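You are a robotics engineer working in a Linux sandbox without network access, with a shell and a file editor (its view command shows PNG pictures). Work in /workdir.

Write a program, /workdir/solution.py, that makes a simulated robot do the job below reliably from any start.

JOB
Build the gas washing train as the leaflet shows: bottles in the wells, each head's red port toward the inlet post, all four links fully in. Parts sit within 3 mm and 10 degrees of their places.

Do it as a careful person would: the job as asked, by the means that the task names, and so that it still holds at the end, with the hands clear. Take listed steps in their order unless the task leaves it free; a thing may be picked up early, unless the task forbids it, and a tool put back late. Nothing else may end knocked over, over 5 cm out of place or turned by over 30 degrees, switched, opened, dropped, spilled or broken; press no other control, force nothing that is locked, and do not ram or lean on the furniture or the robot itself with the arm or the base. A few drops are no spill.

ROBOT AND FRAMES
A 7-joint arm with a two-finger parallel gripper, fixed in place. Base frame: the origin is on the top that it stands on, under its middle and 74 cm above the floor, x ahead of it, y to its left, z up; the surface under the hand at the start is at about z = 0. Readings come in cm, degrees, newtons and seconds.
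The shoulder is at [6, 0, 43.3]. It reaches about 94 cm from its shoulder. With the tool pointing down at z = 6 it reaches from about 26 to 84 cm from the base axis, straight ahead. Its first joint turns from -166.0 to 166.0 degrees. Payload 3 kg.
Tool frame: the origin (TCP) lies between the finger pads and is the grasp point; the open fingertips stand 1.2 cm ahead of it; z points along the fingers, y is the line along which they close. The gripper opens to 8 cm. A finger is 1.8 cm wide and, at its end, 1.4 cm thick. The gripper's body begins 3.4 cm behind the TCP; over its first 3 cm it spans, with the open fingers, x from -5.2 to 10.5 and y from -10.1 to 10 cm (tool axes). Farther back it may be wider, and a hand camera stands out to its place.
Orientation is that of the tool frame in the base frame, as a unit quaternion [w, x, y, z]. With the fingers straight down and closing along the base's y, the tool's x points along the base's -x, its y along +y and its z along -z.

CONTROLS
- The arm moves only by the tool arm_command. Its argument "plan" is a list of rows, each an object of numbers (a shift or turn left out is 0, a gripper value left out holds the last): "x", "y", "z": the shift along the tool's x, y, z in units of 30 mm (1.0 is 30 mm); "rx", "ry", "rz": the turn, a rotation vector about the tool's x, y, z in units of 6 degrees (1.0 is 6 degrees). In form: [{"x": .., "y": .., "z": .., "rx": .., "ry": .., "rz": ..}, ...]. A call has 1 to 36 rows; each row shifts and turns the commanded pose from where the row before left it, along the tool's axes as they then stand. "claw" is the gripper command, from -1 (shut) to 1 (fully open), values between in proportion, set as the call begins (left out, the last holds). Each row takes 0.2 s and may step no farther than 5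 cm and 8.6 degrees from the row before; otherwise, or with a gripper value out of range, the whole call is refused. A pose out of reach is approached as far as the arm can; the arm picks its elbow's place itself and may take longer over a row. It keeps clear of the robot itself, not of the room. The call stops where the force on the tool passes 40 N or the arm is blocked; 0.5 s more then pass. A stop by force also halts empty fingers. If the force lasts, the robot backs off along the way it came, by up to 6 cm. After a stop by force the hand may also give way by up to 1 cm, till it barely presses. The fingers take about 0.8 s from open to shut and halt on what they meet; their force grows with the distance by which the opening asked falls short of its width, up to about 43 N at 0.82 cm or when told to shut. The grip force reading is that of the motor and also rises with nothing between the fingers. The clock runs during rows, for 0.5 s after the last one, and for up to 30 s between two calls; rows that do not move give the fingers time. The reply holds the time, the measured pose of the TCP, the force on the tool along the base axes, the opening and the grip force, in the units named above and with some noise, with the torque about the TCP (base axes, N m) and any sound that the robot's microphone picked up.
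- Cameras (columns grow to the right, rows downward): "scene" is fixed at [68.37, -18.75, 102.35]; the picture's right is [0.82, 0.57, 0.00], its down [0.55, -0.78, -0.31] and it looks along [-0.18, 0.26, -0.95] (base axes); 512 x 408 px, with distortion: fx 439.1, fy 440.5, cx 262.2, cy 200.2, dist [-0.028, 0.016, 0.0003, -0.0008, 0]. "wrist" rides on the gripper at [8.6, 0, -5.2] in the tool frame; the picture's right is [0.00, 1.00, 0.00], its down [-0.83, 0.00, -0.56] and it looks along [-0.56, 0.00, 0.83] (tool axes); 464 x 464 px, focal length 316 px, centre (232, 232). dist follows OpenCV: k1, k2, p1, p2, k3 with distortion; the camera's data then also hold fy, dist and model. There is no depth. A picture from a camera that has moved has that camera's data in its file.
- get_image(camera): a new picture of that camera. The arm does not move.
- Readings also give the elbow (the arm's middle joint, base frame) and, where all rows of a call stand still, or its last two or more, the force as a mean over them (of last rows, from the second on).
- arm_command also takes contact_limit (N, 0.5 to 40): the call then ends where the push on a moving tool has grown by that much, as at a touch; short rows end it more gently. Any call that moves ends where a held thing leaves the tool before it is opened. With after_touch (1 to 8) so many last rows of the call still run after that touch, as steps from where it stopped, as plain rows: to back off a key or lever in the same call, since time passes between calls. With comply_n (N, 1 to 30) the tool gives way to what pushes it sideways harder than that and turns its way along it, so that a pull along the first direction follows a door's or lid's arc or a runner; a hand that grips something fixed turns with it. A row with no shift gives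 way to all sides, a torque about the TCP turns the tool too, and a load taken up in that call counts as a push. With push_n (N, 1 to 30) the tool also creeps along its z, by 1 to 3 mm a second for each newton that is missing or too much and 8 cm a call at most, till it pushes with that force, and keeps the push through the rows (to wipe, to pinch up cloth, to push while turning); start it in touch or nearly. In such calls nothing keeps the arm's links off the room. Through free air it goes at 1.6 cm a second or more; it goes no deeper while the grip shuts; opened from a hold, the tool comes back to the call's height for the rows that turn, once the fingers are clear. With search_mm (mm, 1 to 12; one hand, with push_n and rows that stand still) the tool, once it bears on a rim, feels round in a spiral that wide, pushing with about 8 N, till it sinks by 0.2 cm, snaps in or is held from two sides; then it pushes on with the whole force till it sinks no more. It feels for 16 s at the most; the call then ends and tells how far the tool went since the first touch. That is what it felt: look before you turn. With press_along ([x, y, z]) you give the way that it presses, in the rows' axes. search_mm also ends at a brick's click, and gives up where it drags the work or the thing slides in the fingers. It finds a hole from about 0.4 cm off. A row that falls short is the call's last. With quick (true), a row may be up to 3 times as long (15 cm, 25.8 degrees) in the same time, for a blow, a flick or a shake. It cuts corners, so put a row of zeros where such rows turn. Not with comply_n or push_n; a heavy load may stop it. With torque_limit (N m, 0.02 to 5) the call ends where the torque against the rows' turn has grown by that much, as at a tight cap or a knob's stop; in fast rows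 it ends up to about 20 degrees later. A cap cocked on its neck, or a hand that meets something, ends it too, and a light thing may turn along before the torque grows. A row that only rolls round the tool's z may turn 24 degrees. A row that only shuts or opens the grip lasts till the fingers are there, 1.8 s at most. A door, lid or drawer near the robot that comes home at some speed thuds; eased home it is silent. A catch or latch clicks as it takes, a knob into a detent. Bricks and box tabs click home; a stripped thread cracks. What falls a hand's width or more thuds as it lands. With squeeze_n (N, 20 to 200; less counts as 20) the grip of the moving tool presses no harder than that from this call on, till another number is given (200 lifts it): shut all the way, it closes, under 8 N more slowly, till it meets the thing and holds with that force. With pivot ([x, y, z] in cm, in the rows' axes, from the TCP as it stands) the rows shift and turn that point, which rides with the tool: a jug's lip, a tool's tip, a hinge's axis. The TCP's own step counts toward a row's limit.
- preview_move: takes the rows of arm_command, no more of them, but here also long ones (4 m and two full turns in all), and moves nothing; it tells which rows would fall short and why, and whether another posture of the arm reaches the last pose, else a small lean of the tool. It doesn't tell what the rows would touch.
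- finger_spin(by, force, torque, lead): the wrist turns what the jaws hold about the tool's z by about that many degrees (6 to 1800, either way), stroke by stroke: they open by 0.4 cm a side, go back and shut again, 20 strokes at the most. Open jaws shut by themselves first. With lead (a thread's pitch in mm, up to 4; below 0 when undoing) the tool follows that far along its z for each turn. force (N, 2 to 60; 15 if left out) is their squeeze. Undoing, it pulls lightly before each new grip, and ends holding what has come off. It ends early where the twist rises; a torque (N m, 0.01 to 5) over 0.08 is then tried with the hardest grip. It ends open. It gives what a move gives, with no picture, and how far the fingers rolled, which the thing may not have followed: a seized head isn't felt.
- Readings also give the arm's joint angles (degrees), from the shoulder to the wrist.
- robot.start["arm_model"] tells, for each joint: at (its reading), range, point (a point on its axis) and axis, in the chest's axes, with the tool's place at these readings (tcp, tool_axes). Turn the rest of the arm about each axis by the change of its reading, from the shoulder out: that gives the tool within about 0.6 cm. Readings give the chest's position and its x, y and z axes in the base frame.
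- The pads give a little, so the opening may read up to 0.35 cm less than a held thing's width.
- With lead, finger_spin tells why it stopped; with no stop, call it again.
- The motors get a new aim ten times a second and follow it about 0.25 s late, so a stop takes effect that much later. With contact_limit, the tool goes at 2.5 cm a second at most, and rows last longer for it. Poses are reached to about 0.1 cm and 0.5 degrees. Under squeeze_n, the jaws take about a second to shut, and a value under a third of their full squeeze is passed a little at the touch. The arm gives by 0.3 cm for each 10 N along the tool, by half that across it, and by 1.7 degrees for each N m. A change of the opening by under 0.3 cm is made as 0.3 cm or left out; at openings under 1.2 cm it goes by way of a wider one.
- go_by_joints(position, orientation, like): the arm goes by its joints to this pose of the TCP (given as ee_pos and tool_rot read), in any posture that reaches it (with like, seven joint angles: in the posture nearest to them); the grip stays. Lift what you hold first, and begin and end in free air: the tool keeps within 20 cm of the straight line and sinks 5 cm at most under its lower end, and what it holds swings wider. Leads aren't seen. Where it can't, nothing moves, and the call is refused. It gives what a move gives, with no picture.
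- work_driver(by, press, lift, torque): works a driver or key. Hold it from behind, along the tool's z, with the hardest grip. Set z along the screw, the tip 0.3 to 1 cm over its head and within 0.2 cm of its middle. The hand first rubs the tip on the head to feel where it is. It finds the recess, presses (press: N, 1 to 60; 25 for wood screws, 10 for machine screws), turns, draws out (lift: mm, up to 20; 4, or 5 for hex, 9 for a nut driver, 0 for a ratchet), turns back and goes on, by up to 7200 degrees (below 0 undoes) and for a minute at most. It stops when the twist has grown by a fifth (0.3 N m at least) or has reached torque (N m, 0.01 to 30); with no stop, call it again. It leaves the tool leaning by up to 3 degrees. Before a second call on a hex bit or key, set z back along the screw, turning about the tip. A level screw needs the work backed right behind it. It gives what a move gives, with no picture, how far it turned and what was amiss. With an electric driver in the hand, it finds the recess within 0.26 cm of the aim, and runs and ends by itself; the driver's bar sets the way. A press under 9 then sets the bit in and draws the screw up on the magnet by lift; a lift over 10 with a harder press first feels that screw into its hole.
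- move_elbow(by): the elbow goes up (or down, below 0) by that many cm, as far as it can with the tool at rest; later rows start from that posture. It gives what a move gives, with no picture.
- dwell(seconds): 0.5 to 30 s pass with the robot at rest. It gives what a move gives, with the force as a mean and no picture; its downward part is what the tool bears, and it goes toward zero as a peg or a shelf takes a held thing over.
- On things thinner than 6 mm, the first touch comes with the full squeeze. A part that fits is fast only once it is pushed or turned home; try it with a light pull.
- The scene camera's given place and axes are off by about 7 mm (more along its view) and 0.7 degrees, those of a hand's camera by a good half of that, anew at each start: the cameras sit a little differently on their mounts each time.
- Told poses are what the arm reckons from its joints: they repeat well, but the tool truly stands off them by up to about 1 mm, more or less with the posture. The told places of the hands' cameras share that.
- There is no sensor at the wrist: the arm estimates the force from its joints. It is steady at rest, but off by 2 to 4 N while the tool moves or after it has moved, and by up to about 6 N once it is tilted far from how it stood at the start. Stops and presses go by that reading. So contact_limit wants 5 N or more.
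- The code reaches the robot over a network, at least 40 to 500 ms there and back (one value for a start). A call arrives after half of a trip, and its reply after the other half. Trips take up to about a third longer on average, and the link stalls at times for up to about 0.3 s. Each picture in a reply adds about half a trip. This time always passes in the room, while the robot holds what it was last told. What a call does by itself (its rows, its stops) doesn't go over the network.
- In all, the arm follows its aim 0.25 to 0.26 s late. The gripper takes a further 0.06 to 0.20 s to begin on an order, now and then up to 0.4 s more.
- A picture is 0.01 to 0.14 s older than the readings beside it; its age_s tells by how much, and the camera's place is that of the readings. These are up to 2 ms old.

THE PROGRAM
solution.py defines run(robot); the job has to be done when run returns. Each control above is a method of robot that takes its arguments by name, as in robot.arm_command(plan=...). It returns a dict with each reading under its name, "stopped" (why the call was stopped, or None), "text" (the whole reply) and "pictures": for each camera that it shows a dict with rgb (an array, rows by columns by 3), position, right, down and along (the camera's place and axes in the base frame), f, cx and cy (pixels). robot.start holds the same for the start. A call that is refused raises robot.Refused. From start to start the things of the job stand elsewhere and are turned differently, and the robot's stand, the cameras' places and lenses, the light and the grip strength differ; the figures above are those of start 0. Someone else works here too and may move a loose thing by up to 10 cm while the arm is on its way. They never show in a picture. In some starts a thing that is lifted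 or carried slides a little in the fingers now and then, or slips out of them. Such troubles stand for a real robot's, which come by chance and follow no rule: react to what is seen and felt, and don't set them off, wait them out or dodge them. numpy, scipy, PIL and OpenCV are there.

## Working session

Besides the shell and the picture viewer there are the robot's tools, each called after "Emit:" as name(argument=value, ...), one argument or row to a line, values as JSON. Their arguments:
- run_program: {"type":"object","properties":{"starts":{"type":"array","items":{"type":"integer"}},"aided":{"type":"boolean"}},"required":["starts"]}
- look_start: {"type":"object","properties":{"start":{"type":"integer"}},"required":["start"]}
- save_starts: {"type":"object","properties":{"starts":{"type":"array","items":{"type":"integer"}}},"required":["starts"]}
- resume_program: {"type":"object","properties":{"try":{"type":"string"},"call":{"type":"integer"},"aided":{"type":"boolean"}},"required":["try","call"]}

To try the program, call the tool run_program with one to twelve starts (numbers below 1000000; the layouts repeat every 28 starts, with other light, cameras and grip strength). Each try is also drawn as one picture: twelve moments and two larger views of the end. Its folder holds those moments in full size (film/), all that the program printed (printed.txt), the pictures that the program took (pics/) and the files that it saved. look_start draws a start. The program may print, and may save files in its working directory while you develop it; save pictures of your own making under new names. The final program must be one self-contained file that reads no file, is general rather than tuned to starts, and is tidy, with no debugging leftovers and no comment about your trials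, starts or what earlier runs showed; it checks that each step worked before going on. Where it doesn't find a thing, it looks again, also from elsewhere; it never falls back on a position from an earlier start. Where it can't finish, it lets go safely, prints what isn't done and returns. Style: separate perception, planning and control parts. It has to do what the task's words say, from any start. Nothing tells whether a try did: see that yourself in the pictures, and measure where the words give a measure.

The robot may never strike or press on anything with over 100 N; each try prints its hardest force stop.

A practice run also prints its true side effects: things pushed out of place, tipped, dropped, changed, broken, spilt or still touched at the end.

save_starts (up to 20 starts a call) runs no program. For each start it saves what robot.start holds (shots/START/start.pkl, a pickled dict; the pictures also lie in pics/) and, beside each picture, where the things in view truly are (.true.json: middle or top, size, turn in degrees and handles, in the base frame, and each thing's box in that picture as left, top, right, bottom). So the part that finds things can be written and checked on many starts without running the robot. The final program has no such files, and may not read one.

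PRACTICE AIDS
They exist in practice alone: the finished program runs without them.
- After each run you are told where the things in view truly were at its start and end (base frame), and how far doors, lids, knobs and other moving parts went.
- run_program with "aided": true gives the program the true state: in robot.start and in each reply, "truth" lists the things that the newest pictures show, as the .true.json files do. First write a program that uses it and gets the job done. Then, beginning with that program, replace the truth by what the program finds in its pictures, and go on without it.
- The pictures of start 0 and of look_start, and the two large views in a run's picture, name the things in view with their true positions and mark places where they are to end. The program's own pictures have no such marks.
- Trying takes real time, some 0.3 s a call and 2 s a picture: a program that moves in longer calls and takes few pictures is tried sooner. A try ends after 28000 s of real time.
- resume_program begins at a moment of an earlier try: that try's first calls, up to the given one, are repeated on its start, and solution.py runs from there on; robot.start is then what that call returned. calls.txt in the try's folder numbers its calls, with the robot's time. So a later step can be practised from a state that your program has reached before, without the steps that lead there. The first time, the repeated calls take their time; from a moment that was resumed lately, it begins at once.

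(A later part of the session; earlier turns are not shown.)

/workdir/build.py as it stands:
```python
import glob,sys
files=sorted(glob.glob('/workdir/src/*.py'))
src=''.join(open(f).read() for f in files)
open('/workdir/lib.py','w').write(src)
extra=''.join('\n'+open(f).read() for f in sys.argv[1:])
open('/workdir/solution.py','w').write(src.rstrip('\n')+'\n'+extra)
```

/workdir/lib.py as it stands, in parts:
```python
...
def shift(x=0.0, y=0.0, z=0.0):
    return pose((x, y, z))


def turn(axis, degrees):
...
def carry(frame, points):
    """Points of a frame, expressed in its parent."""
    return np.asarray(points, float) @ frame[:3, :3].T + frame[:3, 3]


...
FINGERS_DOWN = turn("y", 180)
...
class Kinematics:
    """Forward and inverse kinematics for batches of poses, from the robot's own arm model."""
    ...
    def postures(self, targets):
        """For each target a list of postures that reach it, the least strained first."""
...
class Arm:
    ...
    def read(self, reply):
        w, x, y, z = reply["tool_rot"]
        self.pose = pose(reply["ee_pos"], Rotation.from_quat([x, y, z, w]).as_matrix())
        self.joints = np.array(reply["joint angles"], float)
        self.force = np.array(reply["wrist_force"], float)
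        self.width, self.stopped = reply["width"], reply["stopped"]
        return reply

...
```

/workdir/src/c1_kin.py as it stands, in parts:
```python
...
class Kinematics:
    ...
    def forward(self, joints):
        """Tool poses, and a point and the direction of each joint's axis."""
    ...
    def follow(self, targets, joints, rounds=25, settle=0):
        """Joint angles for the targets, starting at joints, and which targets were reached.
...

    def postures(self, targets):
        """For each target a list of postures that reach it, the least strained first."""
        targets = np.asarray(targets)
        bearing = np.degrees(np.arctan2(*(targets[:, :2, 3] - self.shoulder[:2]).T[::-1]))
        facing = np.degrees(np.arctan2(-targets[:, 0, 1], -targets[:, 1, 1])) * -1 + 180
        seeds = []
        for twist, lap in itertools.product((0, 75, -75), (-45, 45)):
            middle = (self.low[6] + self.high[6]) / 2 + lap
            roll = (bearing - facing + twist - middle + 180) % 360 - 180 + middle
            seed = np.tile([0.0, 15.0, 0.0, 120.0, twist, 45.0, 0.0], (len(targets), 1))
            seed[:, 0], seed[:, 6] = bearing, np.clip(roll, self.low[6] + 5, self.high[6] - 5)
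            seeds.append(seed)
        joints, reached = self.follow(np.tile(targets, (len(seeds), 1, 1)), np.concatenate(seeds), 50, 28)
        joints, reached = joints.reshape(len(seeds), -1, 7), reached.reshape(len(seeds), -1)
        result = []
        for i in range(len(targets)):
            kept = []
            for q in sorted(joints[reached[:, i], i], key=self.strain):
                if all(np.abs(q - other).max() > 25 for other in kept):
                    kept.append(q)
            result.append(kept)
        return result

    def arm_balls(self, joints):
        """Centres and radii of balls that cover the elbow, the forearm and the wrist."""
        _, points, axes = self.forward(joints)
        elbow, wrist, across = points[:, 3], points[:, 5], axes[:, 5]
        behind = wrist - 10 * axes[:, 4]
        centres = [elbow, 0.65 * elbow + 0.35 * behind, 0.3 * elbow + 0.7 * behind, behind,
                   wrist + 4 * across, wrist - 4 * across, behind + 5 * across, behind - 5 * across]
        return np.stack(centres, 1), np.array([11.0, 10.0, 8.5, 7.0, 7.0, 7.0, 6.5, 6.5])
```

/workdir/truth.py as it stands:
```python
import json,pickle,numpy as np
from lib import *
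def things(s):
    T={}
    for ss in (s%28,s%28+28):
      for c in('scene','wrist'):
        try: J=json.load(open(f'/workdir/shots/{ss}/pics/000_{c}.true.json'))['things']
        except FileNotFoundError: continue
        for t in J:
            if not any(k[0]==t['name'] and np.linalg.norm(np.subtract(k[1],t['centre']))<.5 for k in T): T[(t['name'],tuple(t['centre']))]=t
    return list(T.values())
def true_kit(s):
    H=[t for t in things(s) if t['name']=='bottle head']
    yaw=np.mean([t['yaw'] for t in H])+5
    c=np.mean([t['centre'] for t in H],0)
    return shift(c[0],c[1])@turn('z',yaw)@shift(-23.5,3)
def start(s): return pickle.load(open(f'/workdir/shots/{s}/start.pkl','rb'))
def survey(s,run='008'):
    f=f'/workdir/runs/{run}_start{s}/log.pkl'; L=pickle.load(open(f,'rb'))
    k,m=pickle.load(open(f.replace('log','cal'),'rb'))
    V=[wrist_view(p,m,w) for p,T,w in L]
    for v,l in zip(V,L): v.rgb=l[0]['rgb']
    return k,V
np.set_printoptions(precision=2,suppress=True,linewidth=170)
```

```bash
cd /workdir && python3 - <<'E'
from truth import *
st=start(22); K=Kinematics(st); print(K.low,K.high); print(K.points); print(st['ee_pos'])
for z in (3,12):
  for flip in (0,180):
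    print('z',z,'camera', 'inward' if flip==0 else 'outward','  rows r; cols outward tilt -75..75')
    for r in (22,28,36,44,52,60,68,76,82,88):
        T=[shift(r,0,z)@turn('y',-t)@turn('z',flip)@FINGERS_DOWN for t in range(-75,76,15)]
        print(r,''.join(str(len(p)) if p else '.' for p in K.postures(T)),end=' | ')
    print()
best=[]
for s in range(28):
    k=true_kit(s); c=carry(k,[-23,-2,0])
    best.append((round(min(np.linalg.norm((np.array(t['centre'])-c)[:2]) for t in things(s) if t['name'] in('tube link','gas washing bottle')),1),s,c.round()))
print(sorted(best,key=lambda b:-b[0])[:4])
E
```

```text
[-164.  -99. -164.   26. -164.  -33. -209.] [164.  99. 164. 174. 164. 179. 119.]
[[ 6.01  0.01 43.29]
 [ 6.01  0.01 43.29]
 [-2.21 -1.62 73.76]
 [ 5.54  0.14 75.95]
 [35.78  6.77 51.78]
 [35.78  6.77 51.78]
 [44.39  8.62 41.08]]
[44.4, 8.63, 31.1]
z 3 camera inward   rows r; cols outward tilt -75..75
22 1112.....2. | 28 11113...... | 36 111113..... | 44 111111..... | 52 1111111.... | 60 .111111.... | 68 ...11111... | 76 ....1111... | 82 .....1111.. | 88 ......1111. | 
z 3 camera outward   rows r; cols outward tilt -75..75
22 111211...31 | 28 11113.1..11 | 36 1111121..11 | 44 111113.1..1 | 52 1111112...1 | 60 .111113.... | 68 ...11122... | 76 ....1113... | 82 .....1123.. | 88 ......1121. | 
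z 12 camera inward   rows r; cols outward tilt -75..75
22 111........ | 28 1111......2 | 36 111112..... | 44 1111121.... | 52 1111111.... | 60 .1111111... | 68 ..111111... | 76 ....11111.. | 82 .....1111.. | 88 ......1111. | 
z 12 camera outward   rows r; cols outward tilt -75..75
22 111..2..... | 28 1111.12...2 | 36 1111121...1 | 44 11111221..1 | 52 1111113.... | 60 .1111121... | 68 ..111113... | 76 ....11121.. | 82 .....1113.. | 88 ......1131. | 
[(np.float64(7.5), 1, array([32., 12.,  0.])), (np.float64(7.5), 2, array([32.,  7.,  0.])), (np.float64(7.5), 10, array([32.,  7.,  0.])), (np.float64(7.5), 11, array([25., 27.,  0.]))]
```

```bash
cd /workdir && python3 - <<'E'
s=open('src/c1_kin.py').read()
i=s.index('    def postures'); j=s.index('    def arm_balls')
s=s[:i]+'''    def seeds(self, targets, swivel, twist, lap):
        """First guesses for the targets, with the elbow swivelled and the forearm twisted so far."""
        bearing = np.degrees(np.arctan2(*(targets[:, :2, 3] - self.shoulder[:2]).T[::-1]))
        joints = np.tile([0.0, 25.0, swivel, 120.0, twist, 30.0, 0.0], (len(targets), 1))
        joints[:, 0] = bearing - 0.7 * swivel
        tools = self.forward(joints)[0]
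        across = np.einsum("nij,ni->nj", tools[:, :3, :2], targets[:, :3, 0])
        sense = np.sign(self.axes[6] @ self.tool[:3, 2])
        middle = (self.low[6] + self.high[6]) / 2 + lap
        roll = (sense * np.degrees(np.arctan2(across[:, 1], across[:, 0])) - middle + 180) % 360 - 180 + middle
        joints[:, 6] = roll
        return np.clip(joints, self.low + 5, self.high - 5)

    def postures(self, targets):
        """For each target a list of postures that reach it, the least strained first."""
        targets = np.asarray(targets)
        result = [[] for _ in targets]
        usual = [(0, 0), (0, 75), (0, -75)]
        unusual = [(side * swivel, twist) for side in (-1, 1) for swivel in (35, 75) for twist in (-130, -60, 60, 130)]
        for bends in (usual, unusual):
            wanted = [i for i, found in enumerate(result) if not found]
            if not wanted:
                break
            seeds = [self.seeds(targets[wanted], *bend, lap) for bend in bends for lap in (-45, 45)]
            joints, reached = self.follow(np.tile(targets[wanted], (len(seeds), 1, 1)), np.concatenate(seeds), 50, 26)
            joints, reached = joints.reshape(len(seeds), -1, 7), reached.reshape(len(seeds), -1)
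            for column, i in enumerate(wanted):
                for q in sorted(joints[reached[:, column], column], key=self.strain):
                    if all(np.abs(q - other).max() > 25 for other in result[i]):
                        result[i].append(q)
        return result

'''+s[j:]
open('src/c1_kin.py','w').write(s)
E
python3 build.py; python3 - <<'E'
from truth import *
import time
st=start(22); K=Kinematics(st); t0=time.time()
for z in (3,):
  for flip in (0,90,180):
    print('z',z,'flip',flip,'  rows r; cols outward tilt -75..75')
    for r in (22,28,36,44,52,60,68,76,82,88):
        T=[shift(r,0,z)@turn('y',-t)@turn('z',flip)@FINGERS_DOWN for t in range(-75,76,15)]
        P=K.postures(T)
        print(r,''.join(str(min(9,len(p))) if p else '.' for p in P),end=' | ')
        if r==44: ex=[p[0].round() for p in P[5:] if p]
    print(); print(np.array(ex))
print(time.time()-t0)
E
```

```text
z 3 flip 0   rows r; cols outward tilt -75..75
22 111322..122 | 28 1113321.222 | 36 1111332..12 | 44 11111321.12 | 52 11111332..1 | 60 .1111332..1 | 68 ...111331.1 | 76 ....11332.. | 82 .....1333.. | 88 ......1131. | 
[[  -0.   39.    0.  149.    0.   -8.   -0.]
 [  39.   45.  -24.  136.  139.   16. -115.]
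 [ -82.   70.   47.  146. -157.   45.   94.]
 [  59.   59.  -31.  151. -161.   70. -141.]
 [  64.   70.  -26.  149. -141.   83. -137.]]
z 3 flip 90   rows r; cols outward tilt -75..75
22 111322..111 | 28 1113321.211 | 36 1111332..31 | 44 11113321.11 | 52 11111332..1 | 60 .1111332..1 | 68 ...113331.1 | 76 ....11332.. | 82 .....1333.. | 88 ......1131. | 
[[  -0.   39.    0.  149.    0.   -8.  -90.]
 [ -39.   45.   24.  136. -139.   16.   25.]
 [  82.   70.  -47.  146.  157.   45. -184.]
 [ -73.   67.   35.  150.  157.   64.   39.]
 [  30.   58.  -13.  152. -161.   98.  110.]]
z 3 flip 180   rows r; cols outward tilt -75..75
22 111222..232 | 28 1112322.222 | 36 1111232..22 | 44 11111322.22 | 52 11111232..2 | 60 .1111232..2 | 68 ...111232.2 | 76 ....11232.. | 82 .....1223.. | 88 ......1121. | 
[[  -0.   39.    0.  149.    0.   -8. -180.]
 [  39.   45.  -24.  136.  139.   16.   65.]
 [  66.   57.  -41.  144.  160.   38.   66.]
 [ -71.   66.   35.  150.  157.   65.  -49.]
 [ -61.   68.   24.  149.  143.   85.  -40.]]
2.474213123321533
```

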